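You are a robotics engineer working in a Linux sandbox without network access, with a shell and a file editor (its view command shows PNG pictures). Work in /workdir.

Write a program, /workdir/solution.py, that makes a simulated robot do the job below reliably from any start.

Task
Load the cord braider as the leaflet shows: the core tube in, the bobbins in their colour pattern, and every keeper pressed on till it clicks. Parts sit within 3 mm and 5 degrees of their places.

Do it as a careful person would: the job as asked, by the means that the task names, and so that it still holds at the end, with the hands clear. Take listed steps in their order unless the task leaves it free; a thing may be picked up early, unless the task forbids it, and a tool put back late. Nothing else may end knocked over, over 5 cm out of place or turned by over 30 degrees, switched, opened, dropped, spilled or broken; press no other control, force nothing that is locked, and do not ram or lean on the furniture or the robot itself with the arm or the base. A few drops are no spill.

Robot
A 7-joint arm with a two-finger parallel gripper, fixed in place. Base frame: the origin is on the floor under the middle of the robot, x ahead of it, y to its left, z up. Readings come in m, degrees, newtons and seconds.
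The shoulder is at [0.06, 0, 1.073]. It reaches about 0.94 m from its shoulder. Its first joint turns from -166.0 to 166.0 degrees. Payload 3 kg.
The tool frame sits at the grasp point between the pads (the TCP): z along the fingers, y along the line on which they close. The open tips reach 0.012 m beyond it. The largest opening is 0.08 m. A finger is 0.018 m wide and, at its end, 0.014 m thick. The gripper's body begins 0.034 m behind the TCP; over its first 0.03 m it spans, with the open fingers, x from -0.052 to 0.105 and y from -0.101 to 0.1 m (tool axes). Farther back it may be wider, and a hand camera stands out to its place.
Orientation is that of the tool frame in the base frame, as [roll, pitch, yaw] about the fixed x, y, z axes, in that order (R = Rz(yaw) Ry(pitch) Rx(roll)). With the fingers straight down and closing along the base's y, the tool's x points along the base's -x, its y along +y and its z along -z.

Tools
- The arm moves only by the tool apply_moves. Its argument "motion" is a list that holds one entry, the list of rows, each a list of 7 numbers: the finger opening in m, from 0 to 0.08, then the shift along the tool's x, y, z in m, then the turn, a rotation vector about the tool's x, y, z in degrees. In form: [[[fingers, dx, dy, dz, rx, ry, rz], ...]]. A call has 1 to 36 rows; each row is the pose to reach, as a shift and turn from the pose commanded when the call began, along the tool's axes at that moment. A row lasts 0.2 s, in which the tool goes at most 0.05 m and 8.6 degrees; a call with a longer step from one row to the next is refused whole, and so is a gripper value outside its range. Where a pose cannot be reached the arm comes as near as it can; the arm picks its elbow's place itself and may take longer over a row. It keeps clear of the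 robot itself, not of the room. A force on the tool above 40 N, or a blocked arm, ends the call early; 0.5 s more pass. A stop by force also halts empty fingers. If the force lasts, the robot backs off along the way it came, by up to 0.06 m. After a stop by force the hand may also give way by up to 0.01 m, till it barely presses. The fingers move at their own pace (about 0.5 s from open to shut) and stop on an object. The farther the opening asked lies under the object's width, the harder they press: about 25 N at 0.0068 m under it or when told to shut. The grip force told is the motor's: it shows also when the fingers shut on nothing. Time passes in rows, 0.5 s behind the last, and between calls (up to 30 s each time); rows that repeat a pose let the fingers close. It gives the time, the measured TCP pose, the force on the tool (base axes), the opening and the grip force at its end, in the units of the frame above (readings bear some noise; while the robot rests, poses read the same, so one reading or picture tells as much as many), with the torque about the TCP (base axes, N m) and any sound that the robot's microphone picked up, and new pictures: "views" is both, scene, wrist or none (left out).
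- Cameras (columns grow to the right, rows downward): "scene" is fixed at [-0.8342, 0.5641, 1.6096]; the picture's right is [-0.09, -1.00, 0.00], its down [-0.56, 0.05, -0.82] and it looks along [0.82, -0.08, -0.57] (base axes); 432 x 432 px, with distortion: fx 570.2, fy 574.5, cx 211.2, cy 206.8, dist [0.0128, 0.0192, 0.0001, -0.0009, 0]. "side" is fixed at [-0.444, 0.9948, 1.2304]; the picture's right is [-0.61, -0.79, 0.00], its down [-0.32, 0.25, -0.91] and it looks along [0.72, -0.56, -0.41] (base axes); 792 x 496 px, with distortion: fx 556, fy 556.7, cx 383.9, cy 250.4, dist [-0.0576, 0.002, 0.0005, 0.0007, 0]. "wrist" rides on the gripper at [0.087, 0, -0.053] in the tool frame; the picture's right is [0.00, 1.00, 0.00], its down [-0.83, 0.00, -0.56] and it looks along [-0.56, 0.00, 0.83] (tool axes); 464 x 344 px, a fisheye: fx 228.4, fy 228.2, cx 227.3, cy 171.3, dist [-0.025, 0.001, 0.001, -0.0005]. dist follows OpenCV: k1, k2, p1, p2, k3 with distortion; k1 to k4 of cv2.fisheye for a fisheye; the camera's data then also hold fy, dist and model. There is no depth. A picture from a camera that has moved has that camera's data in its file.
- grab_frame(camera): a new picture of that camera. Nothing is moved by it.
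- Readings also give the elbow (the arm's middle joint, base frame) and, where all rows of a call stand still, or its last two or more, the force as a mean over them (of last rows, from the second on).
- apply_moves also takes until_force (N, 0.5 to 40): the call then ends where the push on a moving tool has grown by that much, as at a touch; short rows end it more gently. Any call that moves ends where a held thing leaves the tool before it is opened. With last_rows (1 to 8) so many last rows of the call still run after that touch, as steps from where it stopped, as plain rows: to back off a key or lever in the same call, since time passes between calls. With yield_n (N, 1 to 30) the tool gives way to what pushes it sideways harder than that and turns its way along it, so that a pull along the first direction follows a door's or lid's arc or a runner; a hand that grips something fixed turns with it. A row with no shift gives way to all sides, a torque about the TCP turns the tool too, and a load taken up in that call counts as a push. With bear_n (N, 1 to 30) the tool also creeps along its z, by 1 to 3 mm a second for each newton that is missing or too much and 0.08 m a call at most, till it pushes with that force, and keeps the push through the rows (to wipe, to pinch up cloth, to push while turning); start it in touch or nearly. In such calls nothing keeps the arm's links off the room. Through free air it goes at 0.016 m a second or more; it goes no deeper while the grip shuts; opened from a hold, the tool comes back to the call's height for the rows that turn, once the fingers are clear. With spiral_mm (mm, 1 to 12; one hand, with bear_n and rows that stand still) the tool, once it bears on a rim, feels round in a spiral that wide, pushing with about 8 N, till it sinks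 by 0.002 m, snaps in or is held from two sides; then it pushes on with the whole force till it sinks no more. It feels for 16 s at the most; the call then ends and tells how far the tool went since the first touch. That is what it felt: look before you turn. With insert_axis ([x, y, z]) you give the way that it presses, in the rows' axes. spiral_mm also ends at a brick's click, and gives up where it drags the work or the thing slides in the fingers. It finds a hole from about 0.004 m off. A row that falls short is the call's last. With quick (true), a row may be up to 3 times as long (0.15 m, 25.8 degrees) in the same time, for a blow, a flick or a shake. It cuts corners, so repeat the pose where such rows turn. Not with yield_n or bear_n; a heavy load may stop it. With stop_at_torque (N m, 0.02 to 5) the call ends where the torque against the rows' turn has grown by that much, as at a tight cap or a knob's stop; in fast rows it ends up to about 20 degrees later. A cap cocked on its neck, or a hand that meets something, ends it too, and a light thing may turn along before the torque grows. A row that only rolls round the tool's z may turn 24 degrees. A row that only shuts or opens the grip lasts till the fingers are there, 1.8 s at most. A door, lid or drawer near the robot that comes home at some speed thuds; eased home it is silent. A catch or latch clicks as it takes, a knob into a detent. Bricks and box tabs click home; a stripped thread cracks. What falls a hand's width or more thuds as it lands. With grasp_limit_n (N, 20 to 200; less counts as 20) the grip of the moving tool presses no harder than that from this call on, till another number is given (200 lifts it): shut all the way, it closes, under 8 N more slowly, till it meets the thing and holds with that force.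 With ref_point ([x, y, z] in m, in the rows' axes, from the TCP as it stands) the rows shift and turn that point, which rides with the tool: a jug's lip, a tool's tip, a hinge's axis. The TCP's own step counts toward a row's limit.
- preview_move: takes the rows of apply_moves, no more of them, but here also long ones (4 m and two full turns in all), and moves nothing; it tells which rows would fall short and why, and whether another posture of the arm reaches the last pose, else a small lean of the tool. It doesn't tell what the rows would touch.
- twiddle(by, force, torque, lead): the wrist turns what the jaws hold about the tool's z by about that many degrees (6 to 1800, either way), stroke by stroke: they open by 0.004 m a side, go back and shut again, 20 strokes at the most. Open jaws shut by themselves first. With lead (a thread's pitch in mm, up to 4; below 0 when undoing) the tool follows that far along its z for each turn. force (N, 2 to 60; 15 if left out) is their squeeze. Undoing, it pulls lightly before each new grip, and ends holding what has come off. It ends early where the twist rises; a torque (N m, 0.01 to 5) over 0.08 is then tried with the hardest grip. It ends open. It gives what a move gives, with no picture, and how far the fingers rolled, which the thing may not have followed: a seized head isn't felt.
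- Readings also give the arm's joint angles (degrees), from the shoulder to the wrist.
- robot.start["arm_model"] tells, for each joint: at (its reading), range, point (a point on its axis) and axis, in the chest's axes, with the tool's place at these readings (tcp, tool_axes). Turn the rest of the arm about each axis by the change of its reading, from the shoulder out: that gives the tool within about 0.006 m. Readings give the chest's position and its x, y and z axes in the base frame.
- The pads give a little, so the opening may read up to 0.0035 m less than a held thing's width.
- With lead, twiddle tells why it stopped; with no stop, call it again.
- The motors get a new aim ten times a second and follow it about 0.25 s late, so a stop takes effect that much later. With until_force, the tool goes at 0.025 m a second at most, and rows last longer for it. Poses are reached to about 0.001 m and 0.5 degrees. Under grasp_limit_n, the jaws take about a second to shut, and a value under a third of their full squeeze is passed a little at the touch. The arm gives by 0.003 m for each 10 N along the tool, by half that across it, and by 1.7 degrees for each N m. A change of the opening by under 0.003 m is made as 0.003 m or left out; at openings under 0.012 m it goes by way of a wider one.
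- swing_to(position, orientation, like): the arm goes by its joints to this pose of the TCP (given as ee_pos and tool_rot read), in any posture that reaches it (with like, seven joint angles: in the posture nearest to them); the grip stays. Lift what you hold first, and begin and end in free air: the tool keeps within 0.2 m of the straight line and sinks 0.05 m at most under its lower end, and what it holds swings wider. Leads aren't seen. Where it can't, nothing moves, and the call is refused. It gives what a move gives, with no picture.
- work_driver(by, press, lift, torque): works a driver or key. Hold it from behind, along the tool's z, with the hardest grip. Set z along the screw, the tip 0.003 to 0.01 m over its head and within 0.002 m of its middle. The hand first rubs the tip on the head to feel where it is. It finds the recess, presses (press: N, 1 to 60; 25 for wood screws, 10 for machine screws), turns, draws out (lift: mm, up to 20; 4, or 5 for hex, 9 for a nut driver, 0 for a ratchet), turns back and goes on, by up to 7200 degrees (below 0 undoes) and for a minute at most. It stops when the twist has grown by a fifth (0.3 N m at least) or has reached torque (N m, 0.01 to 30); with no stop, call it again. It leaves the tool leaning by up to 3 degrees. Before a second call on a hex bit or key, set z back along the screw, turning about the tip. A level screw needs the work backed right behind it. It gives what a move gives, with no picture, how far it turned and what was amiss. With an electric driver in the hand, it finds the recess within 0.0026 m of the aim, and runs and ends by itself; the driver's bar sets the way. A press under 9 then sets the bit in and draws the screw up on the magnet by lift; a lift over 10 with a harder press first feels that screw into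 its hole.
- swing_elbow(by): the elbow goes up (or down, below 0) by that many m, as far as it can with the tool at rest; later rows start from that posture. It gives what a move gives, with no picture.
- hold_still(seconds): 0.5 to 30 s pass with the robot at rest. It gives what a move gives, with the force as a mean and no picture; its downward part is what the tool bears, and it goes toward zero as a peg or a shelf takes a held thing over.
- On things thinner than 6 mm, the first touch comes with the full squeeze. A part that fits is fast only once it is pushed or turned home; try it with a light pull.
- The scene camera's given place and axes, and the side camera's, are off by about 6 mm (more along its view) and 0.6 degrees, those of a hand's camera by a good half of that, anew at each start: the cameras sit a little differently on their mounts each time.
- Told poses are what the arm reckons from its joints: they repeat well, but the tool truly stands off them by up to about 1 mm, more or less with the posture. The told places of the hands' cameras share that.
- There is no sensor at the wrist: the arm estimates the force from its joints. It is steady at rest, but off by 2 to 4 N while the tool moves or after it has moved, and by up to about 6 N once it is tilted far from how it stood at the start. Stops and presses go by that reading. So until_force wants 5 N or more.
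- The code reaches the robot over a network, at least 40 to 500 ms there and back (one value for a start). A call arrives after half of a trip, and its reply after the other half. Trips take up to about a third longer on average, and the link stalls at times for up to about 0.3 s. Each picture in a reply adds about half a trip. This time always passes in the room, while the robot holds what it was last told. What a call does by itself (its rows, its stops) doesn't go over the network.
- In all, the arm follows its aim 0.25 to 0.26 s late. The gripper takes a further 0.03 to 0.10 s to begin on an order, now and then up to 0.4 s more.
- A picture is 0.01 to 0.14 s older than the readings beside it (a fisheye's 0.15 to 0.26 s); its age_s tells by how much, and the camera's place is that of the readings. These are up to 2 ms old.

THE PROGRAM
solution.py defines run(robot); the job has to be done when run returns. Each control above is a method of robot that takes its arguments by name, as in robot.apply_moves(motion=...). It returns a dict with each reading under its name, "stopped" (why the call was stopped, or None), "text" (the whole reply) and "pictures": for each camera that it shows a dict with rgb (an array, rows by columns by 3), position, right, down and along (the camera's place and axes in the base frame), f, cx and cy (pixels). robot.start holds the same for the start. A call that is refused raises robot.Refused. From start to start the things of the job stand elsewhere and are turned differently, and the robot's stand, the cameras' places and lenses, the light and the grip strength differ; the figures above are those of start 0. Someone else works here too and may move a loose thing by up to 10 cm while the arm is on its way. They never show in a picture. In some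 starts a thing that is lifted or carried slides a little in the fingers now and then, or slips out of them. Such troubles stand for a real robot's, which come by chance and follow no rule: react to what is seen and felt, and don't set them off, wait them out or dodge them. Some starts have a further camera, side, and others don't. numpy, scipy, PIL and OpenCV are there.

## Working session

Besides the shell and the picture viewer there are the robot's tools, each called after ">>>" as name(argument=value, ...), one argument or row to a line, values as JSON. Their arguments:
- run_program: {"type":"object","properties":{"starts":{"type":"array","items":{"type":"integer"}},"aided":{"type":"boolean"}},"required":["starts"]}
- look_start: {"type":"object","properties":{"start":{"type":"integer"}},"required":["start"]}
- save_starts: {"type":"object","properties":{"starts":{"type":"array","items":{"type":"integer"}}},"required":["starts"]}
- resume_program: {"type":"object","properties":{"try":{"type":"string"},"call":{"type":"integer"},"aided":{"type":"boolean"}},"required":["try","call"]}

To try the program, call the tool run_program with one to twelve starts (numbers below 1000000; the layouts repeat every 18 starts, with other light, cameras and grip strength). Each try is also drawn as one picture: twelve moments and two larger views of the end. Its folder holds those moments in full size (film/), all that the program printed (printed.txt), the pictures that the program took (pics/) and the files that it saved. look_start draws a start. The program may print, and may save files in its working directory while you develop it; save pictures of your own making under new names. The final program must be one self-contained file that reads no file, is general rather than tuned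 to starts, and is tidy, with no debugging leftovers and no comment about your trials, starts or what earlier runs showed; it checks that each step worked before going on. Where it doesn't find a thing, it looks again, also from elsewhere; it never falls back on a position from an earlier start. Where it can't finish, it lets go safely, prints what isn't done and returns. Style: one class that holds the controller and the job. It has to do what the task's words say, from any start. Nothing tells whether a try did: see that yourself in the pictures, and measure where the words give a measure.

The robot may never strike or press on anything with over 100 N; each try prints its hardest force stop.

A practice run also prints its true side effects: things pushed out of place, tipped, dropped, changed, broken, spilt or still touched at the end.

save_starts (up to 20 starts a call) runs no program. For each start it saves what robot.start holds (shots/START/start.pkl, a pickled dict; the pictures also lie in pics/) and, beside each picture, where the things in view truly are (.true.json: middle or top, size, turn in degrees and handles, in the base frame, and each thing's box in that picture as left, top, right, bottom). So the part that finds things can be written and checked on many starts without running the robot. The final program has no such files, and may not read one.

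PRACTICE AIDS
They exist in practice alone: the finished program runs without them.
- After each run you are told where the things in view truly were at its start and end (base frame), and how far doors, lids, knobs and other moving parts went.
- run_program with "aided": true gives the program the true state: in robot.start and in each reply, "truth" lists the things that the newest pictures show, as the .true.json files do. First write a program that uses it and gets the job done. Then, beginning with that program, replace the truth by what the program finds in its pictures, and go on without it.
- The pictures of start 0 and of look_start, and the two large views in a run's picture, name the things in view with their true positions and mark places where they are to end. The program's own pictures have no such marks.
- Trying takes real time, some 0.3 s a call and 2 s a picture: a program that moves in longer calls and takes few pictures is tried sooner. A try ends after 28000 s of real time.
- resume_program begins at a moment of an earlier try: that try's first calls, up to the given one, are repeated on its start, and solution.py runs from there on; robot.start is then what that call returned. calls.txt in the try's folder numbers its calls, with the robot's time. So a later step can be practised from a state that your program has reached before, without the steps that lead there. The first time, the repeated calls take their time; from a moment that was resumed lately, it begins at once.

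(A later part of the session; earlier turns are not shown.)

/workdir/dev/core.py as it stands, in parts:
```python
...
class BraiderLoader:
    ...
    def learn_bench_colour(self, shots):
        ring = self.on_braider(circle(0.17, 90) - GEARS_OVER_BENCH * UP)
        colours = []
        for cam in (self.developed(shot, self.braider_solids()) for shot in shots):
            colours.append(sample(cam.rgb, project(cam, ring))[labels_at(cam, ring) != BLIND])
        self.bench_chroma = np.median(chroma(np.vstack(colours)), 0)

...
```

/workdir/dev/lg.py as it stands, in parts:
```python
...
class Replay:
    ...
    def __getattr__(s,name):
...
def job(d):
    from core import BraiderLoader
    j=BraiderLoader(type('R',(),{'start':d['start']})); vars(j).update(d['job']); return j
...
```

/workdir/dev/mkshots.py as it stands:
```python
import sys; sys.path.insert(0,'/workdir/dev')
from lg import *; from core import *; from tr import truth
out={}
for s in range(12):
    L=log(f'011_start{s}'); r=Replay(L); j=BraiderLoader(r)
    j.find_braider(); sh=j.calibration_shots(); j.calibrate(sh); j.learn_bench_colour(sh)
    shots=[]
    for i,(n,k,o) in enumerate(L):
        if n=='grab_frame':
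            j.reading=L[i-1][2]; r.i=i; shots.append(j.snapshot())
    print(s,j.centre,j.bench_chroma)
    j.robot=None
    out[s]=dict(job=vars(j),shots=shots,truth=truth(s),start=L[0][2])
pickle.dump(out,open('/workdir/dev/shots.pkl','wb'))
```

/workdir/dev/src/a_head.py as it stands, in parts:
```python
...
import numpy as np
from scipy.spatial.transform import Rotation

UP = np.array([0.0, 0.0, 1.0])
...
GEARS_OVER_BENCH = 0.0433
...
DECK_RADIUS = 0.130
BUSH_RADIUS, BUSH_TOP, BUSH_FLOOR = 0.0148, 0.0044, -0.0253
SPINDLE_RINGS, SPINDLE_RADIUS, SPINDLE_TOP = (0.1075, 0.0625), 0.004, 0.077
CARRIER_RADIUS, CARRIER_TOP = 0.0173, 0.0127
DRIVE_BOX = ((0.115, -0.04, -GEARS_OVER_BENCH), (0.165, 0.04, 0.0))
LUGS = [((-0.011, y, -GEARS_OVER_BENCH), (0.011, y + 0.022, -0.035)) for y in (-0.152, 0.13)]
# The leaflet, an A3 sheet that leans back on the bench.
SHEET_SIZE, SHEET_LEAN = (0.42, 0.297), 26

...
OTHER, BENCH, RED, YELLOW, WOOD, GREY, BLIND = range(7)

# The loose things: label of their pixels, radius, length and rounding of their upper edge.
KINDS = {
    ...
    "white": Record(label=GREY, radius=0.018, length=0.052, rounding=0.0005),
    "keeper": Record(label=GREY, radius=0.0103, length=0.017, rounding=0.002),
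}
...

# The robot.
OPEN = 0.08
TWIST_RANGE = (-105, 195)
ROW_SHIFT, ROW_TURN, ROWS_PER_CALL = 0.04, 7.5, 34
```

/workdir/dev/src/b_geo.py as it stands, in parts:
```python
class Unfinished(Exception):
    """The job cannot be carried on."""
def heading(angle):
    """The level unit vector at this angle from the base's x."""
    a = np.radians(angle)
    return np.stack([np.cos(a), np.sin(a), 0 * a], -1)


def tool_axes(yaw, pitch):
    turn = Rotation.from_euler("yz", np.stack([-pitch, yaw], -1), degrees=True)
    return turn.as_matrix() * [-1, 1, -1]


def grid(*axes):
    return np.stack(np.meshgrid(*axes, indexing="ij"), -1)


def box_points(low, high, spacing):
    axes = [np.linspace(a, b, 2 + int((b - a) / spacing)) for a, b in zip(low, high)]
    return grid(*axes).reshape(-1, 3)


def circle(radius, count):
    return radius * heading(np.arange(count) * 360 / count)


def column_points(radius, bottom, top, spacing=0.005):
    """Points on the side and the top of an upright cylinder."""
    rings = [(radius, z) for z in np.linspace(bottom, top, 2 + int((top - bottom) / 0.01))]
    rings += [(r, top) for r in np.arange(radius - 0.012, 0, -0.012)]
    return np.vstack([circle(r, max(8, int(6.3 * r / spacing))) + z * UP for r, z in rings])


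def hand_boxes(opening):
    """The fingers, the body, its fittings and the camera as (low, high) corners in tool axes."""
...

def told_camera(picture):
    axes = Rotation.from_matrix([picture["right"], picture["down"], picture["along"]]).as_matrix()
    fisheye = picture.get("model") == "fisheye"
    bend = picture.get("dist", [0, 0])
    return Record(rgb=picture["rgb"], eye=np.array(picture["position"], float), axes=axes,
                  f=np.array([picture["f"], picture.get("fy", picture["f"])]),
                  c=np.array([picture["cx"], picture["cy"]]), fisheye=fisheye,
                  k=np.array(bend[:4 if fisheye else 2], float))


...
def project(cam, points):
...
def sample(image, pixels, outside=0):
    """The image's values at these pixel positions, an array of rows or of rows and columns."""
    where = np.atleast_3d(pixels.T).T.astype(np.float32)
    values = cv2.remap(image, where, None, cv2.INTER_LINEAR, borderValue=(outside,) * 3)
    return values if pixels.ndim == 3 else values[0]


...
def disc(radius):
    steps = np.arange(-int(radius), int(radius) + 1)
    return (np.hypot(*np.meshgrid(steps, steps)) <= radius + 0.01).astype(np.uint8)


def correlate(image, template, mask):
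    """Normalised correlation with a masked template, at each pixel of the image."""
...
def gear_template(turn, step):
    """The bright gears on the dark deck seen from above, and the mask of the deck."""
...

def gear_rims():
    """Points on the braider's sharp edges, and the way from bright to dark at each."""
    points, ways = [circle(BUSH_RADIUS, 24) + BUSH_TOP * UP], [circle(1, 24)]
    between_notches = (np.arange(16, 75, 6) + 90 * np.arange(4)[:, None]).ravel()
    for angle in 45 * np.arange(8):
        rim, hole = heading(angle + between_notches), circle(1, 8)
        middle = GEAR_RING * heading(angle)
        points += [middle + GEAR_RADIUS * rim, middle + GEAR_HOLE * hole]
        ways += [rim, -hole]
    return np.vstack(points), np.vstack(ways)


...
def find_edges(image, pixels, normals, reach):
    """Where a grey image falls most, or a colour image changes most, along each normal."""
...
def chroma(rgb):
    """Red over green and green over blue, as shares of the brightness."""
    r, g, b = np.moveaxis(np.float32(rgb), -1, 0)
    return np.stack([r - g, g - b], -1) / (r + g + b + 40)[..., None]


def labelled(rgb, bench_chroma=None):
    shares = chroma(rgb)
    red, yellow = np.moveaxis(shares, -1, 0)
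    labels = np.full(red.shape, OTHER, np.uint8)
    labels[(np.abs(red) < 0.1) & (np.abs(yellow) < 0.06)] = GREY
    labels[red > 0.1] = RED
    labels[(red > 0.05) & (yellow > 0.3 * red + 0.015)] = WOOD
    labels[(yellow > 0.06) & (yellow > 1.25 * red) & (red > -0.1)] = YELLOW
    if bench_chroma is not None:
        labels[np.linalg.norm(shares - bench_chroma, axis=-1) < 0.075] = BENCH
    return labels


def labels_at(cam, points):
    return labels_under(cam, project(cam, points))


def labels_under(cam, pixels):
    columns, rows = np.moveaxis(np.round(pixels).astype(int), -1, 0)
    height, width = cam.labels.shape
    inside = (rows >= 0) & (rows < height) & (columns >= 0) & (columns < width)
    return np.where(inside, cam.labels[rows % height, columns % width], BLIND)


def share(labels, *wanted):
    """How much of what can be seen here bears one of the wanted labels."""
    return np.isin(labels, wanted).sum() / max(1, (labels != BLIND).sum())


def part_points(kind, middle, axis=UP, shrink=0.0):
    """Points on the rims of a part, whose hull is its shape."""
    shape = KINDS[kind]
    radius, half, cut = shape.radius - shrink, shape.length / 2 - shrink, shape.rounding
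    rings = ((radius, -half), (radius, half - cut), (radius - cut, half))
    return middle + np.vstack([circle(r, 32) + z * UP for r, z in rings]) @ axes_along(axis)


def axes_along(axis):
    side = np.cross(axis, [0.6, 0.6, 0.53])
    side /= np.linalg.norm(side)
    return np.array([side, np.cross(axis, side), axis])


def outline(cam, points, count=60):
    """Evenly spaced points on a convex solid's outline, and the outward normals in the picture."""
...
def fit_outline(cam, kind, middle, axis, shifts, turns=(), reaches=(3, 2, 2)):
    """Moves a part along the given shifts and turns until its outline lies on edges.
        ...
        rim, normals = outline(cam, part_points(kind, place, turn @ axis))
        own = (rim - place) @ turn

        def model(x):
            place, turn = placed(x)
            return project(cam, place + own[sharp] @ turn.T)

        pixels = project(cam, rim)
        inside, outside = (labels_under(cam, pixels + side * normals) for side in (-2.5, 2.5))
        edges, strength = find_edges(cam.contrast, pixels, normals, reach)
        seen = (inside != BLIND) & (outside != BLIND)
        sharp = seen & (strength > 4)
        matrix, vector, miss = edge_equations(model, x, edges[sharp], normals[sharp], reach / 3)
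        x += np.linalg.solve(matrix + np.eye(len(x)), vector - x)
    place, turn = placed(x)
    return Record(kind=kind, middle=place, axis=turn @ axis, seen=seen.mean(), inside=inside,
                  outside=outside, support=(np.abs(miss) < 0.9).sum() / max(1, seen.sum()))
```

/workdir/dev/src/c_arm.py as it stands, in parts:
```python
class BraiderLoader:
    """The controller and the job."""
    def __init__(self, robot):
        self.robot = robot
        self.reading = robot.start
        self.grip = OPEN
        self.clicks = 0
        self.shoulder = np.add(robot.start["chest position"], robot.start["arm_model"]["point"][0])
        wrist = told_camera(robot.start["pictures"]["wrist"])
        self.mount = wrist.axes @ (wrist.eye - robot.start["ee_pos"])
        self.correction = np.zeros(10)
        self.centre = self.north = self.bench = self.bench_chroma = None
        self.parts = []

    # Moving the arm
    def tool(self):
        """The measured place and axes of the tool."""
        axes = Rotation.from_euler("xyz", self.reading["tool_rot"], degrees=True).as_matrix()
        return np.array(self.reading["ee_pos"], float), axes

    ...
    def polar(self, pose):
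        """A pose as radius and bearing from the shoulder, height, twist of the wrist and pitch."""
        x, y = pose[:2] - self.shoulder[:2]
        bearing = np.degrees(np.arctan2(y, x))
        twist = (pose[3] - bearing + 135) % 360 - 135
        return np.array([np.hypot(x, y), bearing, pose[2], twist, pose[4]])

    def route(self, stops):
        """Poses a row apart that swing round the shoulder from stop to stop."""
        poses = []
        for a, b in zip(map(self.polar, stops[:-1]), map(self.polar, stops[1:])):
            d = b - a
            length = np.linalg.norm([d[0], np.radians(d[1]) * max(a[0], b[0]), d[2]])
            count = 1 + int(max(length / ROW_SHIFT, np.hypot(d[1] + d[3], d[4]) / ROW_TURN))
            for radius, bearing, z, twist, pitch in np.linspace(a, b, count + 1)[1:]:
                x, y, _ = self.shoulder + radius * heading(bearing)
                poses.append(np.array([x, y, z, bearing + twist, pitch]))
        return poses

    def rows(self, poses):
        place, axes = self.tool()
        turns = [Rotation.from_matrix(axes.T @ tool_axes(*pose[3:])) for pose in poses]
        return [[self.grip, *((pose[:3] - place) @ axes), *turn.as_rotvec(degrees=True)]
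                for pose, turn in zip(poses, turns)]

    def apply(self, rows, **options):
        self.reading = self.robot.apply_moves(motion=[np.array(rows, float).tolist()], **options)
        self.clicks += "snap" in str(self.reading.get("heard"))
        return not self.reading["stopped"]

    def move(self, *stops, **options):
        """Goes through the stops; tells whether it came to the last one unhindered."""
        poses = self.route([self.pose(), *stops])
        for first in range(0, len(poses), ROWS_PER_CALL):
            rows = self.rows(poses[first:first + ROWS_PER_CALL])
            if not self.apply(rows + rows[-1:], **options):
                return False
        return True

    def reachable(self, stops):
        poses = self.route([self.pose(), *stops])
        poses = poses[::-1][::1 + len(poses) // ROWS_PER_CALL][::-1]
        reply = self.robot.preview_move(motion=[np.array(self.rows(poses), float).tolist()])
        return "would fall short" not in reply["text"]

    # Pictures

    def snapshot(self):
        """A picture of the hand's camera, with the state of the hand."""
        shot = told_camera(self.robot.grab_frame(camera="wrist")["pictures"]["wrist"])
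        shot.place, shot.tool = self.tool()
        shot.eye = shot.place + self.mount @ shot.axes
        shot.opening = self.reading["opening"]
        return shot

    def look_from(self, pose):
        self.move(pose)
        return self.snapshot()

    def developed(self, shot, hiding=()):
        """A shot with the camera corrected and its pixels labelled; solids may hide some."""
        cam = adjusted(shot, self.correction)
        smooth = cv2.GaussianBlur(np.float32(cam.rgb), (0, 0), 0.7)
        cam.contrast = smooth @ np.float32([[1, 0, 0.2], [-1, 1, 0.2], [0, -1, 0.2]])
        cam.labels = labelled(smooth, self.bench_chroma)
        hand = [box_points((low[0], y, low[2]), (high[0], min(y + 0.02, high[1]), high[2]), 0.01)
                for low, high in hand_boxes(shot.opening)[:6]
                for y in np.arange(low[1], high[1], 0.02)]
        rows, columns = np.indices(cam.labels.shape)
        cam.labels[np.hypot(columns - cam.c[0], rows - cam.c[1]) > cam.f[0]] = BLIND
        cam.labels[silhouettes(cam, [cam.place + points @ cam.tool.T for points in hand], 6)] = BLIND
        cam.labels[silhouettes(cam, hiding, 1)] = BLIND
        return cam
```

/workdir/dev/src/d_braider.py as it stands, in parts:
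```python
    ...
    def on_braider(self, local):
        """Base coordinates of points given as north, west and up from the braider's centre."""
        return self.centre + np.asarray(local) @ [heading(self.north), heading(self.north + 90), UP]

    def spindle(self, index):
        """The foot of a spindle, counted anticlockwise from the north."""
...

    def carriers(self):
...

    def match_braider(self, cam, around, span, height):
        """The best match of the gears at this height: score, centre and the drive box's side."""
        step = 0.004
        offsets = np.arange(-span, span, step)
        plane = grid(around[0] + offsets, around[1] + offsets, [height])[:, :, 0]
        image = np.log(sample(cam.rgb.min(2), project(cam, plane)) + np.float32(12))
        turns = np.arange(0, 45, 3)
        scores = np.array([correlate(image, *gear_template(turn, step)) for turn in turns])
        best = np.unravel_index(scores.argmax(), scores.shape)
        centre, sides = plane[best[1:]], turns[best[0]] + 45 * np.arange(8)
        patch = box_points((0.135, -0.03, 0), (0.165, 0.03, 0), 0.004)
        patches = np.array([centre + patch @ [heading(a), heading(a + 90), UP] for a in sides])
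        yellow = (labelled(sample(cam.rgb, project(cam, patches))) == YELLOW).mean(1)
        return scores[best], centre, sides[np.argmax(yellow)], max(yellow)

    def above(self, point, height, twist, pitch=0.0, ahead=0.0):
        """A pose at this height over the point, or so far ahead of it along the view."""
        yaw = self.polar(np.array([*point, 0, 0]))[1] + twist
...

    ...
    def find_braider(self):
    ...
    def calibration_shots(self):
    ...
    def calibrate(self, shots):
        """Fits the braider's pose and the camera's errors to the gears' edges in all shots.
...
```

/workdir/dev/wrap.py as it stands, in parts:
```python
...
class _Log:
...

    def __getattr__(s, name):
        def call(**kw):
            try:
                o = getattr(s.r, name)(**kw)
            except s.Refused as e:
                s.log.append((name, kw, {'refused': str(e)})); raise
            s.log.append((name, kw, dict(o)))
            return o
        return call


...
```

View /workdir/dev/a.png

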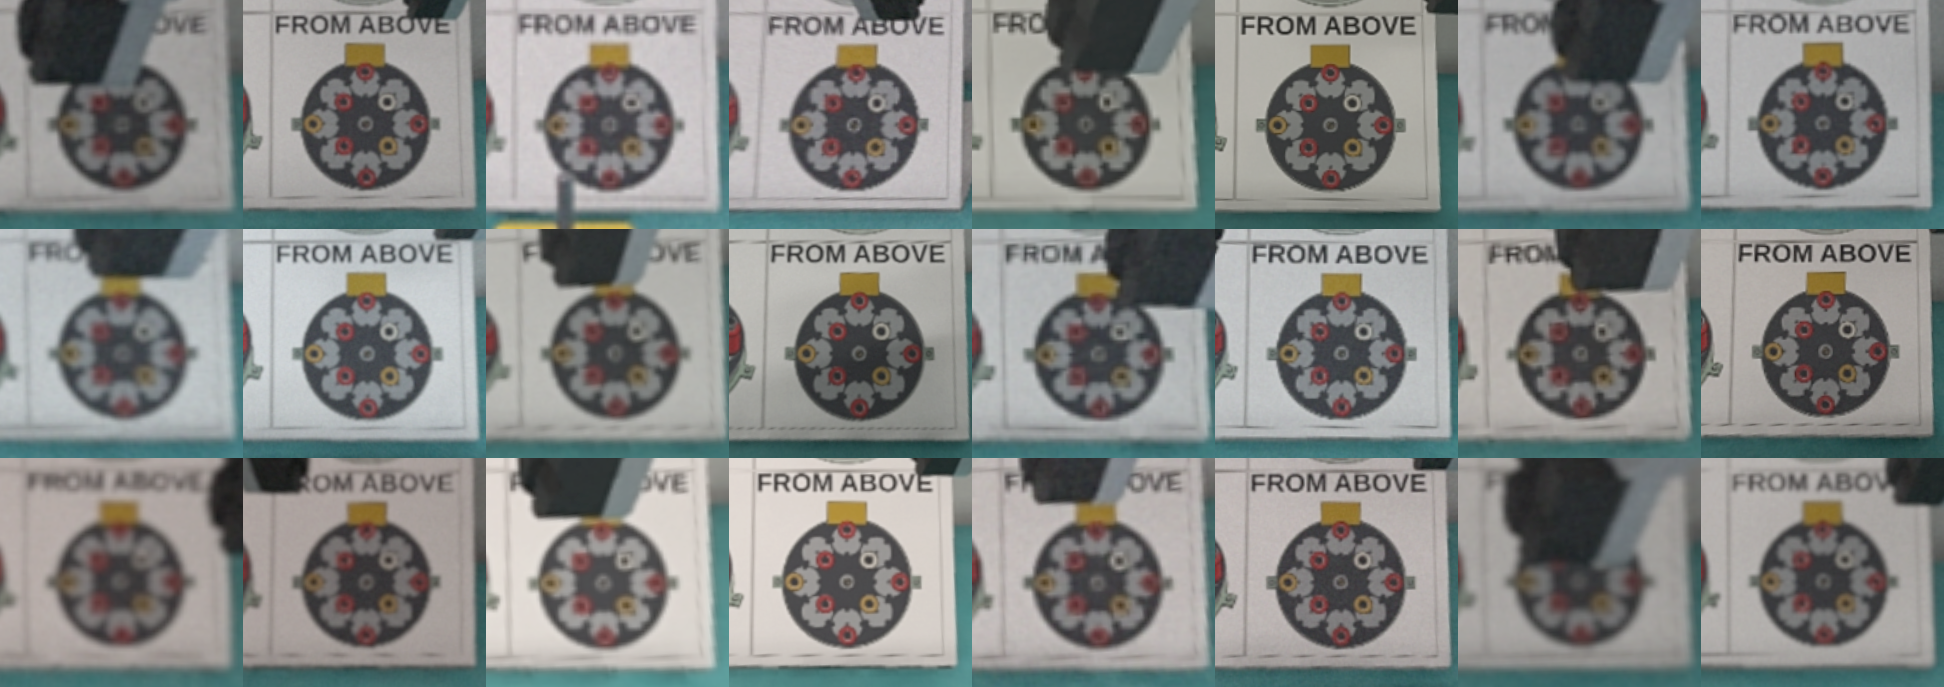

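```bash
cd /workdir/dev/src
python3 - <<'E'
import re
s=open('a_head.py').read()
s=s.replace("SHEET_SIZE, SHEET_LEAN = (0.42, 0.297), 26","SHEET_WIDTH, SHEET_HEIGHT, SHEET_LEAN = 0.42, 0.297, 26\nPLAN_VIEW = (-0.072, 0.063)  # from the sheet's lower right corner")
s=s.replace("length=0.017, rounding=0.002","length=0.0165, rounding=0.002")
s=s.replace("TWIST_RANGE = (-105, 195)","TWISTS = np.arange(-105, 196, 5.0)\nWRIST_BEHIND, WRIST_ASIDE, WRIST_REACH = 0.207, 0.088, 0.708")
s=s.replace("(0.165, 0.04, 0.0))","(0.164, 0.04, -0.002))")
s=s.replace("from scipy.spatial.transform","from scipy.spatial import cKDTree\nfrom scipy.spatial.transform")
open('a_head.py','w').write(s)

s=open('b_geo.py').read()
s=s.replace("labels[(red > 0.05) & (yellow > 0.3 * red + 0.015)] = WOOD","labels[(red > 0.02) & (yellow > 0.3 * red + 0.025)] = WOOD")
s=s.replace("""        inside, outside = (labels_under(cam, pixels + side * normals) for side in (-2.5, 2.5))
        edges, strength = find_edges(cam.contrast, pixels, normals, reach)
        seen = (inside != BLIND) & (outside != BLIND)
""","""        inside = labels_under(cam, 0.65 * pixels + 0.35 * pixels.mean(0))
        outside = labels_under(cam, pixels + 3 * normals)
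        edges, strength = find_edges(cam.contrast, pixels, normals, reach)
        seen = (labels_under(cam, pixels) != BLIND) & (outside != BLIND)
""")
s=s.replace('''def told_camera(picture):''','''def raised(pose, height):
    return pose + [0, 0, height, 0, 0]


def told_camera(picture):''')
s=s.replace('''def gear_rims():''','''def plan_template(scale, step):
    """The printed plan view: grey gears on a dark deck on white paper, and its mask."""
    gears, deck = (np.pad(layer, 6) for layer in gear_template(0, step / scale))
    return 1 - deck + 0.5 * gears, np.float32(disc(len(deck) // 2))


def gear_rims():''')
open('b_geo.py','w').write(s)

s=open('c_arm.py').read()
a=s.index("    def route(self"); b=s.index("    def rows(self")
s=s[:a]+'''    def from_polar(self, radius, bearing, height, twist, pitch):
        x, y, _ = self.shoulder + radius * heading(bearing)
        return np.array([x, y, height, bearing + twist, pitch])

    def route(self, stops):
        """Poses a row apart that swing round the shoulder from stop to stop, pausing at each."""
        poses = []
        for a, b in zip(map(self.polar, stops[:-1]), map(self.polar, stops[1:])):
            d = b - a
            length = np.linalg.norm([d[0], np.radians(d[1]) * max(a[0], b[0]), d[2]])
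            count = 1 + int(max(length / ROW_SHIFT, np.hypot(d[1] + d[3], d[4]) / ROW_TURN))
            poses += [self.from_polar(*step) for step in [*np.linspace(a, b, count + 1)[1:], b]]
        return np.array(poses)

'''+s[b:]
a=s.index("    def move(self"); b=s.index("    # Pictures")
s=s[:a]+'''    def move(self, *stops, **options):
        """Goes through the stops; tells whether it came to the last one unhindered."""
        poses = self.route([self.pose(), *stops])
        return all(self.apply(self.rows(poses[first:first + ROWS_PER_CALL]), **options)
                   for first in range(0, len(poses), ROWS_PER_CALL))

    def settle(self, pose):
        """Takes out what is left of the error at a pose in free air."""
        for _ in range(3):
            if np.linalg.norm((self.pose() - pose)[:3]) < 0.0004:
                break
            self.move(pose)
        return np.linalg.norm((self.pose() - pose)[:3]) < 0.002

    def nudge(self, shift, rows=1, **options):
        """Shifts the aim, whatever the load on the tool, and rests there for a steady force."""
        steps = np.r_[np.linspace(0, 1, rows + 1)[1:], 1, 1]
        return self.apply([[self.grip, *(step * shift @ self.tool()[1]), 0, 0, 0] for step in steps],
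                          **options)

    def force(self):
        return np.array(self.reading.get("mean force", self.reading["wrist_force"]))

    def set_grip(self, opening):
        self.grip = opening
        self.nudge(np.zeros(3))

    def reachable(self, stops):
        """Whether the arm says that it can follow the route through these stops."""
        poses = self.route([self.pose(), *stops])
        poses = poses[::-1][::1 + len(poses) // ROWS_PER_CALL][::-1]
        try:
            reply = self.robot.preview_move(motion=[np.array(self.rows(poses), float).tolist()])
        except self.robot.Refused:
            return False
        return "would fall short" not in reply

'''+s[b:]
s=s.replace('''        self.parts = []
''','''        self.sheet = self.floor = self.floor_seen = None
        self.parts, self.mounted, self.held = [], [], None
        self.pictures = 0
''')
s=s.replace("ROWS_PER_CALL","ROWS_PER_CALL")
open('c_arm.py','w').write(s)
E
sed -i 's/^ROW_SHIFT, ROW_TURN, ROWS_PER_CALL = .*/ROW_SHIFT, ROW_TURN, ROWS_PER_CALL = 0.04, 7.5, 36/' a_head.py
cat > e_parts.py <<'E'
    # Keeping track of the bench and the loose parts

    def braider_solids(self):
        body = [column_points(DECK_RADIUS, -GEARS_OVER_BENCH, 0), box_points(*DRIVE_BOX, 0.004)]
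        body += [box_points(*lug, 0.005) for lug in LUGS]
        return ([self.on_braider(points) for points in body] + self.carriers()
                + [part_surface(part) for part in self.mounted])

    def start_map(self, shots):
        """Learns the bench's colour round the braider, and lays a grid for where it is seen."""
        ring = self.on_braider(circle(0.17, 90) - GEARS_OVER_BENCH * UP)
        colours = []
        for cam in (self.developed(shot, self.braider_solids()) for shot in shots):
            colours.append(sample(cam.rgb, project(cam, ring))[labels_at(cam, ring) != BLIND])
        self.bench_chroma = np.median(chroma(np.vstack(colours)), 0)
        self.floor = self.bench_grid(self.centre, 0.9, MAP_STEP)
        self.floor_seen = np.zeros(self.floor.shape[:2], bool)

    def bench_grid(self, around, span, step):
        offsets = np.arange(-span, span, step)
        return grid(around[0] + offsets, around[1] + offsets, [self.bench])[:, :, 0]

    def standing_candidates(self, cam):
        """Places where a part's colour fills its upper and lower end, with the bench all round."""
        step = 0.0025
        floor = self.bench_grid(cam.place, 1.3 * (cam.eye[2] - self.bench), step)
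        layers = {height: labels_at(cam, floor + height * UP)
                  for height in {0} | {KINDS[kind].length for kind in STANDING}}
        for kind in STANDING:
            shape = KINDS[kind]
            core = disc(shape.radius / step - 0.5)
            ring = disc(shape.radius / step + 3) - np.pad(disc(shape.radius / step + 1), 2)
            filled = around = 0
            for layer in (layers[0], layers[shape.length]):
                own, bench = np.float32(np.isin(layer, shape.labels)), np.float32(layer == BENCH)
                filled += cv2.filter2D(own - bench, -1, core / core.sum() / 2)
                around += cv2.filter2D(bench, -1, ring / ring.sum() / 2)
            score = cv2.GaussianBlur(filled + around, (0, 0), 0.5)
            for foot in floor[(score == cv2.dilate(score, core)) & (filled > 0.25) & (around > 0.2)]:
                yield kind, foot + shape.length / 2 * UP

    def believable(self, cam, part):
        """Whether a fitted outline lies on edges, with the part's colour in it and bench outside."""
        shape = KINDS[part.kind]
        if GREY in shape.labels:
            core, around = (np.median(sample(cam.brightness, project(cam, outline(
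                cam, part_points(part.kind, part.middle, part.axis, shrink))[0])))
                for shrink in (0.004, -0.008))
            if (core > 0.95 * around) != (part.kind == "white"):
                return False
        if part.kind == "holder" and share(part.inside, WOOD) < 0.25:
            return False
        grounds = (BENCH, WOOD) if part.kind == "tube" else (BENCH,)
        return (part.seen > 0.55 and part.support > 0.6 and share(part.inside, *shape.labels) > 0.7
                and share(part.outside, *grounds) > 0.5)

    def detect(self, cam):
        """The parts that stand on the bench in this picture."""
        found, candidates = [], list(self.standing_candidates(cam))
        for kind, middle in candidates:
            part = fit_outline(cam, kind, middle, UP, 0.01 * np.eye(3)[:2])
            if self.believable(cam, part) and not self.behind_sheet(part.middle):
                part.range = np.linalg.norm(part.middle - cam.eye)
                found.append(part)
                if kind == "holder":
                    rise = (KINDS["tube"].length - KINDS["holder"].length) / 2
                    candidates.append(("tube", part.middle + rise * UP))
        return found

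    def observe(self, shot=None):
        """Brings the map and the list of loose parts up to date with a picture."""
        hiding = self.braider_solids()
        if self.held:
            hiding.append(part_points(self.held.kind, *self.held_in_room(), shrink=-0.002))
        cam = self.developed(shot or self.snapshot(), hiding)
        self.pictures += 1
        self.floor_seen |= labels_at(cam, self.floor) == BENCH
        self.parts = [part for part in self.parts if (labels_at(cam, part_points(
            part.kind, part.middle, part.axis, KINDS[part.kind].radius / 2)) == BENCH).mean() < 0.5]
        for new in self.detect(cam):
            self.remember(new)
        return cam

    def remember(self, new):
        """Merges a sighting with the known part at its place; near views count for most."""
        new.weight, new.picture, new.sightings = new.range ** -4, self.pictures, 1
        for part in self.parts:
            gap = np.linalg.norm(part.middle - new.middle)
            if part.kind == new.kind and gap < 1.6 * KINDS[new.kind].radius:
                if gap > 0.002 + 0.012 * (new.range + part.range):
                    part.weight = 0
                part.weight += new.weight
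                part.middle = part.middle + (new.middle - part.middle) * new.weight / part.weight
                part.range, part.picture = min(part.range, new.range), new.picture
                part.sightings += 1
                return
        self.parts.append(new)

    def known(self, kind):
        return [part for part in self.parts if part.kind == kind]

    def lookout(self, north, west, yaw):
        """Looks down from high over this place of the bench, or from as near to it as it can."""
        pose = np.array([*self.on_braider([north, west, 0.22]), self.north + yaw, -10])
        radius, bearing, height, twist, pitch = self.polar(pose)
        for pull in (0, 0.06):
            if self.travel(self.from_polar(np.clip(radius, 0.33, 0.70) - pull, bearing, height,
                                           np.clip(twist, TWISTS[0], TWISTS[-1]), pitch)):
                self.observe()
                return

    def search(self, enough):
        """Looks over the bench from ever more places until enough() holds."""
        for turn in (0, 90):
            for north, west, yaw in LOOKOUTS:
                if enough():
                    return True
                self.lookout(north, west, yaw + turn)
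        return enough()

E
cat > f_leaflet.py <<'E'
    # Reading the leaflet

    def leaflet_foot(self, cam, side):
        """The sheet whose straight foot hides the bench on this side of the braider, or None."""
        step = 0.0025
        local = grid(np.arange(0.15, 0.46, step), np.arange(-0.4, 0.4, 2 * step))
        floor = self.centre + local @ [heading(side), heading(side + 90)] - GEARS_OVER_BENCH * UP
        labels = labels_at(cam, floor)
        depth = int(0.06 / step)
        beyond = np.lib.stride_tricks.sliding_window_view(labels[1:], depth, axis=0)
        starts = (labels[:-depth] == BENCH) & (beyond != BENCH).all(2) & (beyond[..., 0] == GREY)
        points = floor[:-depth][starts & (starts.cumsum(0) == 1)]
        if len(points) < 30:
            return None
        lines = [np.abs(depths[:, None] - depths) < 0.003
                 for depths in heading(side + np.arange(-30, 30.1, 0.5)) @ points.T]
        points = points[max(np.vstack(lines), key=np.sum)]
        right = np.linalg.svd(points - points.mean(0))[2][0]
        right *= np.sign(right @ heading(side - 90))
        along = (points - points.mean(0)) @ right
        if len(points) < 30 or not 0.7 < np.ptp(along) / SHEET_WIDTH < 1.1:
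            return None
        back, lean = np.cross(UP, right), np.radians(SHEET_LEAN)
        return Record(corner=points.mean(0) + along.max() * right, back=back,
                      axes=np.array([right, np.cos(lean) * UP + np.sin(lean) * back]))

    def find_leaflet(self):
        for side in self.north + np.array([0, 20, -20, 60, -60, 100, -100]):
            twist = self.polar(np.array([*self.centre, side, 0]))[3]
            pose = self.above(self.centre, self.centre[2] + 0.2, np.clip(twist, *TWISTS[[0, -1]]), 8)
            shot = self.look_from(pose)
            self.sheet = self.leaflet_foot(self.developed(shot, self.braider_solids()), side)
            if self.sheet:
                return shot
        raise Unfinished("the leaflet was not found")

    def sheet_points(self):
        """Points on the leaflet's face and on the ends of the stand behind it."""
        sheet = self.sheet
        face = box_points((-SHEET_WIDTH, 0, 0), (0, SHEET_HEIGHT, 0), 0.01)[::2, :2] @ sheet.axes
        ends = [x * sheet.axes[0] + up * sheet.axes[1] + depth * sheet.back
                for x in (-SHEET_WIDTH, 0) for up in np.arange(0, SHEET_HEIGHT, 0.015)
                for depth in np.arange(0, 0.8 * (SHEET_HEIGHT - up), 0.015)]
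        return sheet.corner + np.vstack([face, ends])

    def behind_sheet(self, points, margin=0.0):
        along, back = ((points - self.sheet.corner) @ way
                       for way in (self.sheet.axes[0], self.sheet.back))
        return (along > -SHEET_WIDTH - margin) & (along < margin) & (back > -margin)

    def plan_view_colours(self, cam):
        """The bobbin colours of the printed plan view, from its top anticlockwise, or None."""
        step = 0.001
        local = grid(np.arange(-0.25, 0.08, step), np.arange(-0.01, 0.14, step))
        paper = self.sheet.corner + local @ self.sheet.axes
        image = np.log(sample(cam.brightness, project(cam, paper)) + np.float32(12))
        scales = np.arange(0.31, 0.39, 0.01)
        scores = np.array([correlate(image, *plan_template(scale, step)) for scale in scales])
        best = np.unravel_index(scores.argmax(), scores.shape)

        def printed(points):
            flat = scales[best[0]] * points[:, [1, 0]] * [-1, 1]
            return sample(cam.rgb, project(cam, paper[best[1:]] + flat @ self.sheet.axes))

        box = printed(box_points((0.135, -0.025, 0), (0.16, 0.025, 0), 0.005))
        if scores[best] < 0.75 or (labelled(box) == YELLOW).mean() < 0.6:
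            return None
        paper_white = np.median(printed(circle(0.145, 8) @ axes_turned(22.5)), 0)
        colours = []
        for index in range(8):
            ring = printed(SPINDLE_RINGS[index % 2] * heading(45 * index) + circle(0.014, 24))
            red, yellow = np.median(chroma(ring * paper_white.mean() / paper_white), 0)
            colours.append("gold" if yellow > max(0.045, 0.6 * red) else
                           "red" if red > 0.08 else "white")
        self.debug = scores[best], scales[best[0]], local[best[1:]]
        self.sheet.corner = self.sheet.corner + (local[best[1:]][0] - PLAN_VIEW[0]) * self.sheet.axes[0]
        return colours

    def read_pattern(self):
        """Reads the plan view from several places until two readings agree."""
        readings = []
        facing = np.degrees(np.arctan2(self.sheet.back[1], self.sheet.back[0]))
        for distance, pitch, turn in ((0.17, 30, 0), (0.19, 22, -15), (0.19, 22, 15), (0.22, 30, 0),
                                      (0.22, 15, -25), (0.26, 25, 25), (0.26, 15, 0)):
            slope = np.radians(pitch + 24)
            sight = np.sin(slope) * heading(facing + turn) - np.cos(slope) * UP
            eye = self.sheet.corner + PLAN_VIEW @ self.sheet.axes - distance * sight
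            place = eye - tool_axes(facing + turn, pitch) @ CAMERA_PLACE
            if self.travel(np.array([*place, facing + turn, pitch])):
                colours = self.plan_view_colours(self.observe())
                if colours and colours in readings:
                    return colours
                readings.append(colours)
        raise Unfinished("the leaflet's pattern could not be read")

E
cat > g_plan.py <<'E'
    # Planning round obstacles

    def wall_points(self):
        """Tall columns wherever the bench gives way, on its far sides, to something unknown."""
        seen = self.floor_seen | (np.linalg.norm(self.floor - self.centre, axis=2) < 0.2)
        unknown = np.uint8(~seen & ~self.behind_sheet(self.floor, 0.02))
        unknown = cv2.morphologyEx(unknown, cv2.MORPH_OPEN, disc(0.04 / MAP_STEP))
        feet = self.floor[unknown > cv2.erode(unknown, disc(1))]
        inward = (self.shoulder - feet)[:, :2]
        inward /= np.linalg.norm(inward, axis=1)[:, None]
        steps = feet[:, None, :2] + np.arange(0.02, 0.2, 0.02)[:, None] * inward[:, None]
        cells = (steps - self.floor[0, 0, :2])[..., ::-1] / MAP_STEP
        feet = feet[sample(np.float32(self.floor_seen), cells).mean(1) > 0.3]
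        return (feet[:, None] + np.arange(0, 0.45, 0.025)[:, None] * UP).reshape(-1, 3)

    def obstacles(self, without=()):
        loose = [part_surface(part) for part in self.parts if all(part is not x for x in without)]
        return np.vstack([self.wall_points(), self.sheet_points(), *self.braider_solids(), *loose])

    def clearances(self, poses, opening, points, carried=False):
        """How far the hand, the wrist and a carried part stay off the points; -1 out of reach."""
        places, tools = poses[:, :3], tool_axes(poses[:, 3], poses[:, 4])
        fingers = tools[:, :, 2]
        flange = places - WRIST_BEHIND * fingers
        aside = np.cross(np.cross(fingers, self.shoulder - flange), fingers)
        aside /= np.linalg.norm(aside, axis=1)[:, None]
        wrists = flange + WRIST_ASIDE * aside
        clear = np.where(np.linalg.norm(wrists - self.shoulder, axis=1) < WRIST_REACH, 0.05, -1.0)
        boxes = hand_boxes(opening)
        if carried:
            shape = part_points(self.held.kind, self.held.middle, self.held.axis)
            boxes = np.vstack([boxes, [[shape.min(0), shape.max(0)]]])
        middles, halves = boxes.mean(1), (boxes[:, 1] - boxes[:, 0]) / 2
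        lowest = places[:, 2:] + tools[:, 2] @ middles.T - np.abs(tools[:, 2]) @ halves.T
        clear = np.minimum(clear, lowest[:, 4:].min(1) - self.bench)
        for i in np.flatnonzero(clear > 0):
            near = points[np.abs(points - places[i] + 0.1 * fingers[i]).max(1) < 0.24]
            local = np.float32((near - places[i]) @ tools[i])
            local = local[np.abs(local[:, :2]).max(1) < 0.14]
            beyond = np.abs(local[:, None] - np.float32(middles)) - np.float32(halves)
            hand = np.sqrt((np.maximum(beyond, 0) ** 2).sum(2).min(initial=1))
            hinge, forearm = np.cross(fingers[i], aside[i]), self.shoulder - wrists[i]
            balls = wrists[i] + np.array([-0.07 * hinge, 0 * hinge, 0.07 * hinge, 0.12 * forearm])
            high = near[near[:, 2] > wrists[i, 2] - 0.15]
            wrist = np.linalg.norm(high[:, None] - balls, axis=2).min(initial=1) - 0.062
            clear[i] = min(clear[i], hand, wrist)
        return clear

    def ways_to(self, goal):
        """Routes up, across and down to the goal that keep clear, the lowest first."""
        start, points = self.pose(), self.obstacles()
        hanging = KINDS[self.held.kind].length if self.held else 0.012
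        lowest = max(start[2], goal[2], self.bench + KINDS["tube"].length + 0.012 + hanging)
        for height in lowest + np.arange(0, 0.2, 0.025):
            first, last = raised(start, height - start[2]), raised(goal, height - goal[2])
            drawn_in = [self.from_polar(min(radius, 0.5), *rest)
                        for radius, *rest in map(self.polar, (first, last))]
            for across in ([first, last], [first, *drawn_in, last]):
                clear = self.clearances(self.route(across), max(self.grip, self.reading["opening"]),
                                        points, bool(self.held))
                if clear.min() > 0.012:
                    yield [*across, goal]

    def travel(self, goal):
        """Goes to the goal round everything known; tells whether it arrived."""
        for _, stops in zip(range(4), self.ways_to(goal)):
            if self.reachable(stops):
                return self.move(*stops) and self.settle(goal)
        return False

    def all_twists(self, place, pitch):
        yaws = self.polar(np.array([*place, 0, 0]))[1] + TWISTS
        return np.array([[*place, yaw, pitch] for yaw in yaws])

    def grasps(self, part, without=()):
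        """Ways to take a part, the best first: with room to spare, upright, and with little twist."""
        shape, points = KINDS[part.kind], self.obstacles([part, *without])
        points = points[np.linalg.norm(points - part.middle, axis=1) < 0.45]
        found = []
        for pitch in sorted(np.arange(-50.0, 51, 5), key=abs):
            handicap = 0.0001 * abs(pitch) + (0.001 if pitch else 0)
            if found and max(grasp.merit for grasp in found) > ROOM_WANTED - handicap:
                break
            tilt = np.radians(abs(pitch))
            height = max(part.middle[2] + shape.length / 2 - shape.grip_depth,
                         self.bench + 0.0035 + 0.012 * np.cos(tilt) + 0.009 * np.sin(tilt))
            poses = self.all_twists([*part.middle[:2], height], pitch)
            for gap, extra in ((0.012, 0), (0.007, 0.0015)):
                opening = 2 * shape.radius + gap
                room = self.clearances(poses, opening, points)
                merit = (np.minimum(room, ROOM_WANTED) - handicap - extra
                         + 0.02 * np.minimum(room, 0.025) - 1e-6 * np.abs(TWISTS - 20))
                found += [Record(pose=pose, opening=opening, room=r, merit=m)
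                          for pose, r, m in zip(poses, room, merit) if r > ROOM_NEEDED]
                if room.max() > ROOM_WANTED:
                    break
        return sorted(found, key=lambda grasp: -grasp.merit)

    def placings(self, middle):
        """Poses that stand the held part upright at this place and can let go, the best first."""
        held = self.held
        poses = self.all_twists(middle, np.degrees(np.arctan2(-held.axis[0], -held.axis[2])))
        poses[:, :3] -= tool_axes(poses[:, 3], poses[:, 4]) @ held.middle
        room = self.clearances(poses, self.release_opening(), self.obstacles())
        twisting = np.abs(TWISTS - self.polar(self.pose())[3])
        merit = np.minimum(room, ROOM_WANTED) - 1e-6 * twisting
        return [poses[i] for i in np.argsort(-merit) if room[i] > ROOM_NEEDED + 0.001]

    def free_spots(self):
        """Places on the open bench within easy reach, the roomiest and nearest first."""
        seen = cv2.morphologyEx(np.uint8(self.floor_seen), cv2.MORPH_CLOSE, disc(3))
        radius = np.linalg.norm((self.floor - self.shoulder)[..., :2], axis=2)
        usable = (cv2.erode(seen, disc(0.06 / MAP_STEP)) > 0) & (radius > 0.36) & (radius < 0.68)
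        spots = self.floor[::2, ::2][usable[::2, ::2]]
        room = cKDTree(self.obstacles()[:, :2]).query(spots[:, :2])[0]
        merit = np.minimum(room, 0.09) - 0.03 * np.linalg.norm(spots - self.pose()[:3], axis=1)
        return [spots[i] for i in np.argsort(-merit) if room[i] > 0.04]

E
cat > h_hand.py <<'E'
    # Handling one part

    def held_in_room(self):
        place, axes = self.tool()
        return place + axes @ self.held.middle, axes @ self.held.axis

    def release_opening(self):
        return 2 * KINDS[self.held.kind].radius + 0.008

    def holding(self):
        """Whether the part is still between the jaws; if it is not, the hand knows it from now."""
        if self.held and abs(self.reading["opening"] - 2 * KINDS[self.held.kind].radius) > 0.004:
            self.note("lost", self.held.kind, self.reading["opening"], self.reading["stopped"])
            self.held = None
        return bool(self.held)

    def go_over(self, part):
        """Brings the open hand over a part as it will be taken; gives that grasp, or None."""
        self.grip = OPEN
        grasps = self.grasps(part)
        for grasp in grasps[:2] + grasps[2::max(1, len(grasps) // 6)]:
            view = raised(grasp.pose, max(0.055, self.bench + 0.1 - grasp.pose[2]))
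            if self.travel(view) and self.reachable([grasp.pose]):
                return grasp
        return None

    def pick(self, part):
        """Takes a part, after a last look at it and its neighbours; tells whether it is held."""
        for _ in range(3):
            grasp = self.go_over(part)
            if not grasp:
                return False
            planned = part.middle
            self.observe()
            if all(part is not known for known in self.parts):
                return False
            grasp.pose[:3] += part.middle - planned
            room = self.clearances(grasp.pose[None], grasp.opening, self.obstacles([part]))[0]
            self.note("over", part.kind, part.middle, grasp.pose[3:], "room", grasp.room, room, "moved", (part.middle - planned)[:2], "confirmed", part.picture == self.pictures, part.support)
            if (np.linalg.norm(part.middle - planned) < 0.01
                    and room > max(ROOM_NEEDED, min(grasp.room, ROOM_WANTED) - 0.002)):
                break
        else:
            return False
        view, self.grip = self.pose(), grasp.opening
        self.move(raised(grasp.pose, view[2] - grasp.pose[2]))
        if (self.move(raised(grasp.pose, 0.02), until_force=TOUCH)
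                and self.move(grasp.pose, until_force=TOUCH)):
            place, axes = self.tool()
            self.set_grip(0)
            self.held = Record(kind=part.kind, middle=(part.middle - place) @ axes * [1, 0, 1],
                               axis=part.axis @ axes)
        self.parts = [known for known in self.parts if known is not part]
        if not self.holding():
            self.note("missed", self.reading["stopped"])
            self.set_grip(grasp.opening + 0.004)
        self.move(raised(self.pose(), view[2] - self.pose()[2]))
        return self.holding()

    def check_hold(self):
        """Measures how the part sits between the jaws."""
        cam = self.developed(self.snapshot())
        _, axes = self.tool()
        fit = fit_outline(cam, self.held.kind, *self.held_in_room(),
                          axes.T * [[0.002], [0.001], [0.002]], 3 * axes[:, 1], reaches=(5, 3, 2))
        self.note("hold", self.held.kind, (fit.middle - self.held_in_room()[0]) @ axes, fit.axis @ axes - self.held.axis, fit.support, fit.seen)

    def let_go(self, height):
        self.set_grip(self.release_opening())
        self.held = None
        self.move(raised(self.pose(), height))

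    def put_down(self):
        """Stands the held part on a free spot of the bench."""
        kind = self.held.kind
        spots = self.free_spots()
        for spot in spots[:60:6]:
            middle = spot + KINDS[kind].length / 2 * UP
            for pose in self.placings(middle)[:1]:
                if self.travel(raised(pose, 0.075)):
                    self.move(raised(pose, 0.01), until_force=TOUCH)
                    self.move(raised(pose, -0.001), until_force=5)
                    self.let_go(0.08)
                    self.note("put down", kind, middle)
                    self.remember(Record(kind=kind, middle=middle, axis=UP, range=0.3, support=0))
                    self.observe()
                    return
                if not self.holding():
                    return
        raise Unfinished("no free spot was found to put a part down")

    def insert(self, seat):
        """Lowers the held part onto its spindle or into the bush; tells whether it went in."""
        poses = self.placings(seat.middle + seat.let_go * UP)
        for pose in poses[:1] + poses[1::max(1, len(poses) // 4)]:
            hover = raised(pose, seat.depth + 0.006 - seat.let_go)
            if self.travel(hover) and self.reachable([pose]):
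                break
            if not self.holding():
                return False
        else:
            return False
        self.check_hold()
        entered = raised(hover, -0.006 - min(0.008, seat.depth - seat.let_go))
        ok = self.move(entered, until_force=TOUCH)
        self.note("enter", ok, (self.pose() - entered)[:3], self.force())
        if not ok and self.pose()[2] > hover[2] - 0.009:
            self.move(hover)
            return False
        ok = self.move(pose, until_force=1.5 * TOUCH)
        self.note("seat", ok, (self.pose() - pose)[:3], self.force())
        return self.holding()

    def press(self, seat):
        """Presses a keeper home with the shut fingertips; tells whether it clicked."""
        before = self.clicks
        touch = seat.middle + (KINDS["keeper"].length / 2 + 0.0135) * UP
        over = np.array([*touch + 0.006 * UP, self.pose()[3], 0])
        self.move(raised(over, 0.02))
        self.set_grip(0)
        self.move(over)
        self.settle(over)
        self.nudge(np.zeros(3))
        rest = self.force()
        self.move(raised(over, -0.011), until_force=TOUCH)
        log = [round(self.pose()[2] - touch[2], 4)]
        for _ in range(12):
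            load = self.force() - rest
            log.append(load.round(0).tolist())
            if self.clicks > before:
                break
            if not self.nudge(load * [1, 1, 0] * 0.00008 - 0.0025 * UP):
                break
        self.note("press", self.clicks - before, log, round(self.pose()[2] - touch[2], 4), self.reading["stopped"])
        self.nudge(0.03 * UP, rows=3)
        return self.clicks > before

E
cat > z_job.py <<'E'
    # The job

    def note(self, *items):
        with open("notes.txt", "a") as f:
            print(getattr(self.robot, "calls", lambda: 0)(), *[np.round(x, 4) if isinstance(x, (float, np.ndarray)) else x for x in items], file=f)

    def seat(self, kind, index=None):
        """Where a part belongs, how deep it goes on or in, and how far above that it is let go."""
        half = KINDS[kind].length / 2
        if kind == "tube":
            foot, depth, let_go = self.centre + BUSH_FLOOR * UP, BUSH_TOP - BUSH_FLOOR, 0.002
        elif kind == "keeper":
            foot = self.spindle(index) + (SPINDLE_TOP - CARRIER_TOP - KEEPER_DEPTH) * UP
            depth, let_go = KEEPER_DEPTH, 0.002
        else:
            foot, depth, let_go = self.spindle(index), SPINDLE_TOP - CARRIER_TOP, 0.001
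        return Record(kind=kind, middle=foot + half * UP, axis=UP, depth=depth, let_go=let_go)

    def choose(self, kind):
        """The known part of this kind that is best taken next."""
        if not self.search(lambda: self.known(kind)):
            raise Unfinished(f"no {kind} was found")
        best, best_merit = None, -1
        for part in sorted(self.known(kind), key=lambda p: np.linalg.norm(p.middle - self.centre)):
            for grasp in self.grasps(part)[:1]:
                if grasp.merit > best_merit:
                    best, best_merit = part, grasp.merit
            if best_merit > ROOM_WANTED - 0.001:
                break
        if not best:
            raise Unfinished(f"no {kind} can be reached")
        return best

    def mount(self, seat):
        for _ in range(6):
            if not self.pick(self.choose(seat.kind)):
                continue
            if self.insert(seat):
                self.let_go(0.03 if seat.kind == "keeper" else 0.07)
                self.mounted.append(seat)
                if seat.kind == "keeper":
                    self.press(seat)
                else:
                    self.observe()
                return
            if self.holding():
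                self.put_down()
        raise Unfinished(f"a {seat.kind} could not be put in")

    def prepare(self):
        self.find_braider()
        shots = self.calibration_shots()
        self.calibrate(shots)
        self.start_map(shots)
        for shot in shots + [self.find_leaflet()]:
            self.observe(shot)
        pattern = self.read_pattern()
        self.note("pattern", pattern, self.debug)
        for lookout in LOOKOUTS[:5]:
            self.lookout(*lookout)
        needed = ["tube", *pattern, *["keeper"] * 8]
        self.search(lambda: all(len(self.known(kind)) >= needed.count(kind) for kind in needed))
        self.note("parts", {kind: [p.sightings for p in self.known(kind)] for kind in KINDS})
        return pattern

    def run(self):
        try:
            pattern = self.prepare()
            self.mount(self.seat("tube"))
            for index in sorted(range(8), key=lambda i: pattern.count(pattern[i]) > 2):
                self.mount(self.seat(pattern[index], index))
            for index in range(8):
                self.mount(self.seat("keeper", index))
            self.grip = OPEN
            self.look_from(self.above(self.centre, self.centre[2] + 0.22, 0))
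            print("done, clicks", self.clicks)
        except Unfinished as reason:
            print("Not done:", reason, len(self.mounted))


def run(robot):
    BraiderLoader(robot).run()
E
python3 - <<'E'
s=open('a_head.py').read()
a=s.index("# The loose things"); b=s.index("# The robot.")
s=s[:a]+'''# The loose things: the labels of their pixels, their shape, and how far under the top to grip.
BOBBIN = dict(radius=0.018, length=0.052, rounding=0.0005, grip_depth=0.009)
KINDS = {
    "tube": Record(labels=[YELLOW], radius=0.007, length=0.07, rounding=0.001, grip_depth=0.004),
    "holder": Record(labels=[WOOD, YELLOW], radius=0.02, length=0.02, rounding=0.001),
    "red": Record(labels=[RED], **BOBBIN),
    "gold": Record(labels=[YELLOW], **BOBBIN),
    "white": Record(labels=[GREY], **BOBBIN),
    "keeper": Record(labels=[GREY], radius=0.0103, length=0.0165, rounding=0.002, grip_depth=0.001),
}
STANDING = ("holder", "red", "gold", "white", "keeper")
KEEPER_DEPTH = 0.010

# Places to look over the bench from: north and west of the braider, and the view's turn from north.
LOOKOUTS = ((0.1, -0.3, -60), (-0.03, -0.33, 0), (0.12, 0, 180), (0.1, 0.3, 90), (-0.03, 0.35, 0),
            (0.15, 0.4, 150), (0.15, 0.15, 45), (-0.1, 0.1, 90), (-0.1, -0.1, -45),
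            (0.15, -0.15, 135), (0.15, -0.4, 90))
MAP_STEP = 0.01

'''+s[b:]
s=s.replace("OPEN = 0.08\n","OPEN = 0.08\nCAMERA_PLACE = np.array([0.087, 0.0, -0.053])\nTOUCH = 8  # newtons\nROOM_NEEDED, ROOM_WANTED = 0.002, 0.008\n")
open('a_head.py','w').write(s)
s=open('b_geo.py').read()
s=s.replace('''def axes_along(axis):''','''def part_surface(part):
    shape = KINDS[part.kind]
    column = column_points(shape.radius, -shape.length / 2, shape.length / 2)
    return part.middle + column @ axes_along(part.axis)


def axes_turned(angle):
    return np.array([heading(angle), heading(angle + 90), UP])


def axes_along(axis):''')
open('b_geo.py','w').write(s)
s=open('c_arm.py').read()
s=s.replace("self.mount = wrist","self.camera_offset = wrist").replace("self.mount @","self.camera_offset @")
s=s.replace("        cam.labels = labelled","        cam.brightness = smooth.mean(2)\n        cam.labels = labelled")
open('c_arm.py','w').write(s)
s=open('d_braider.py').read()
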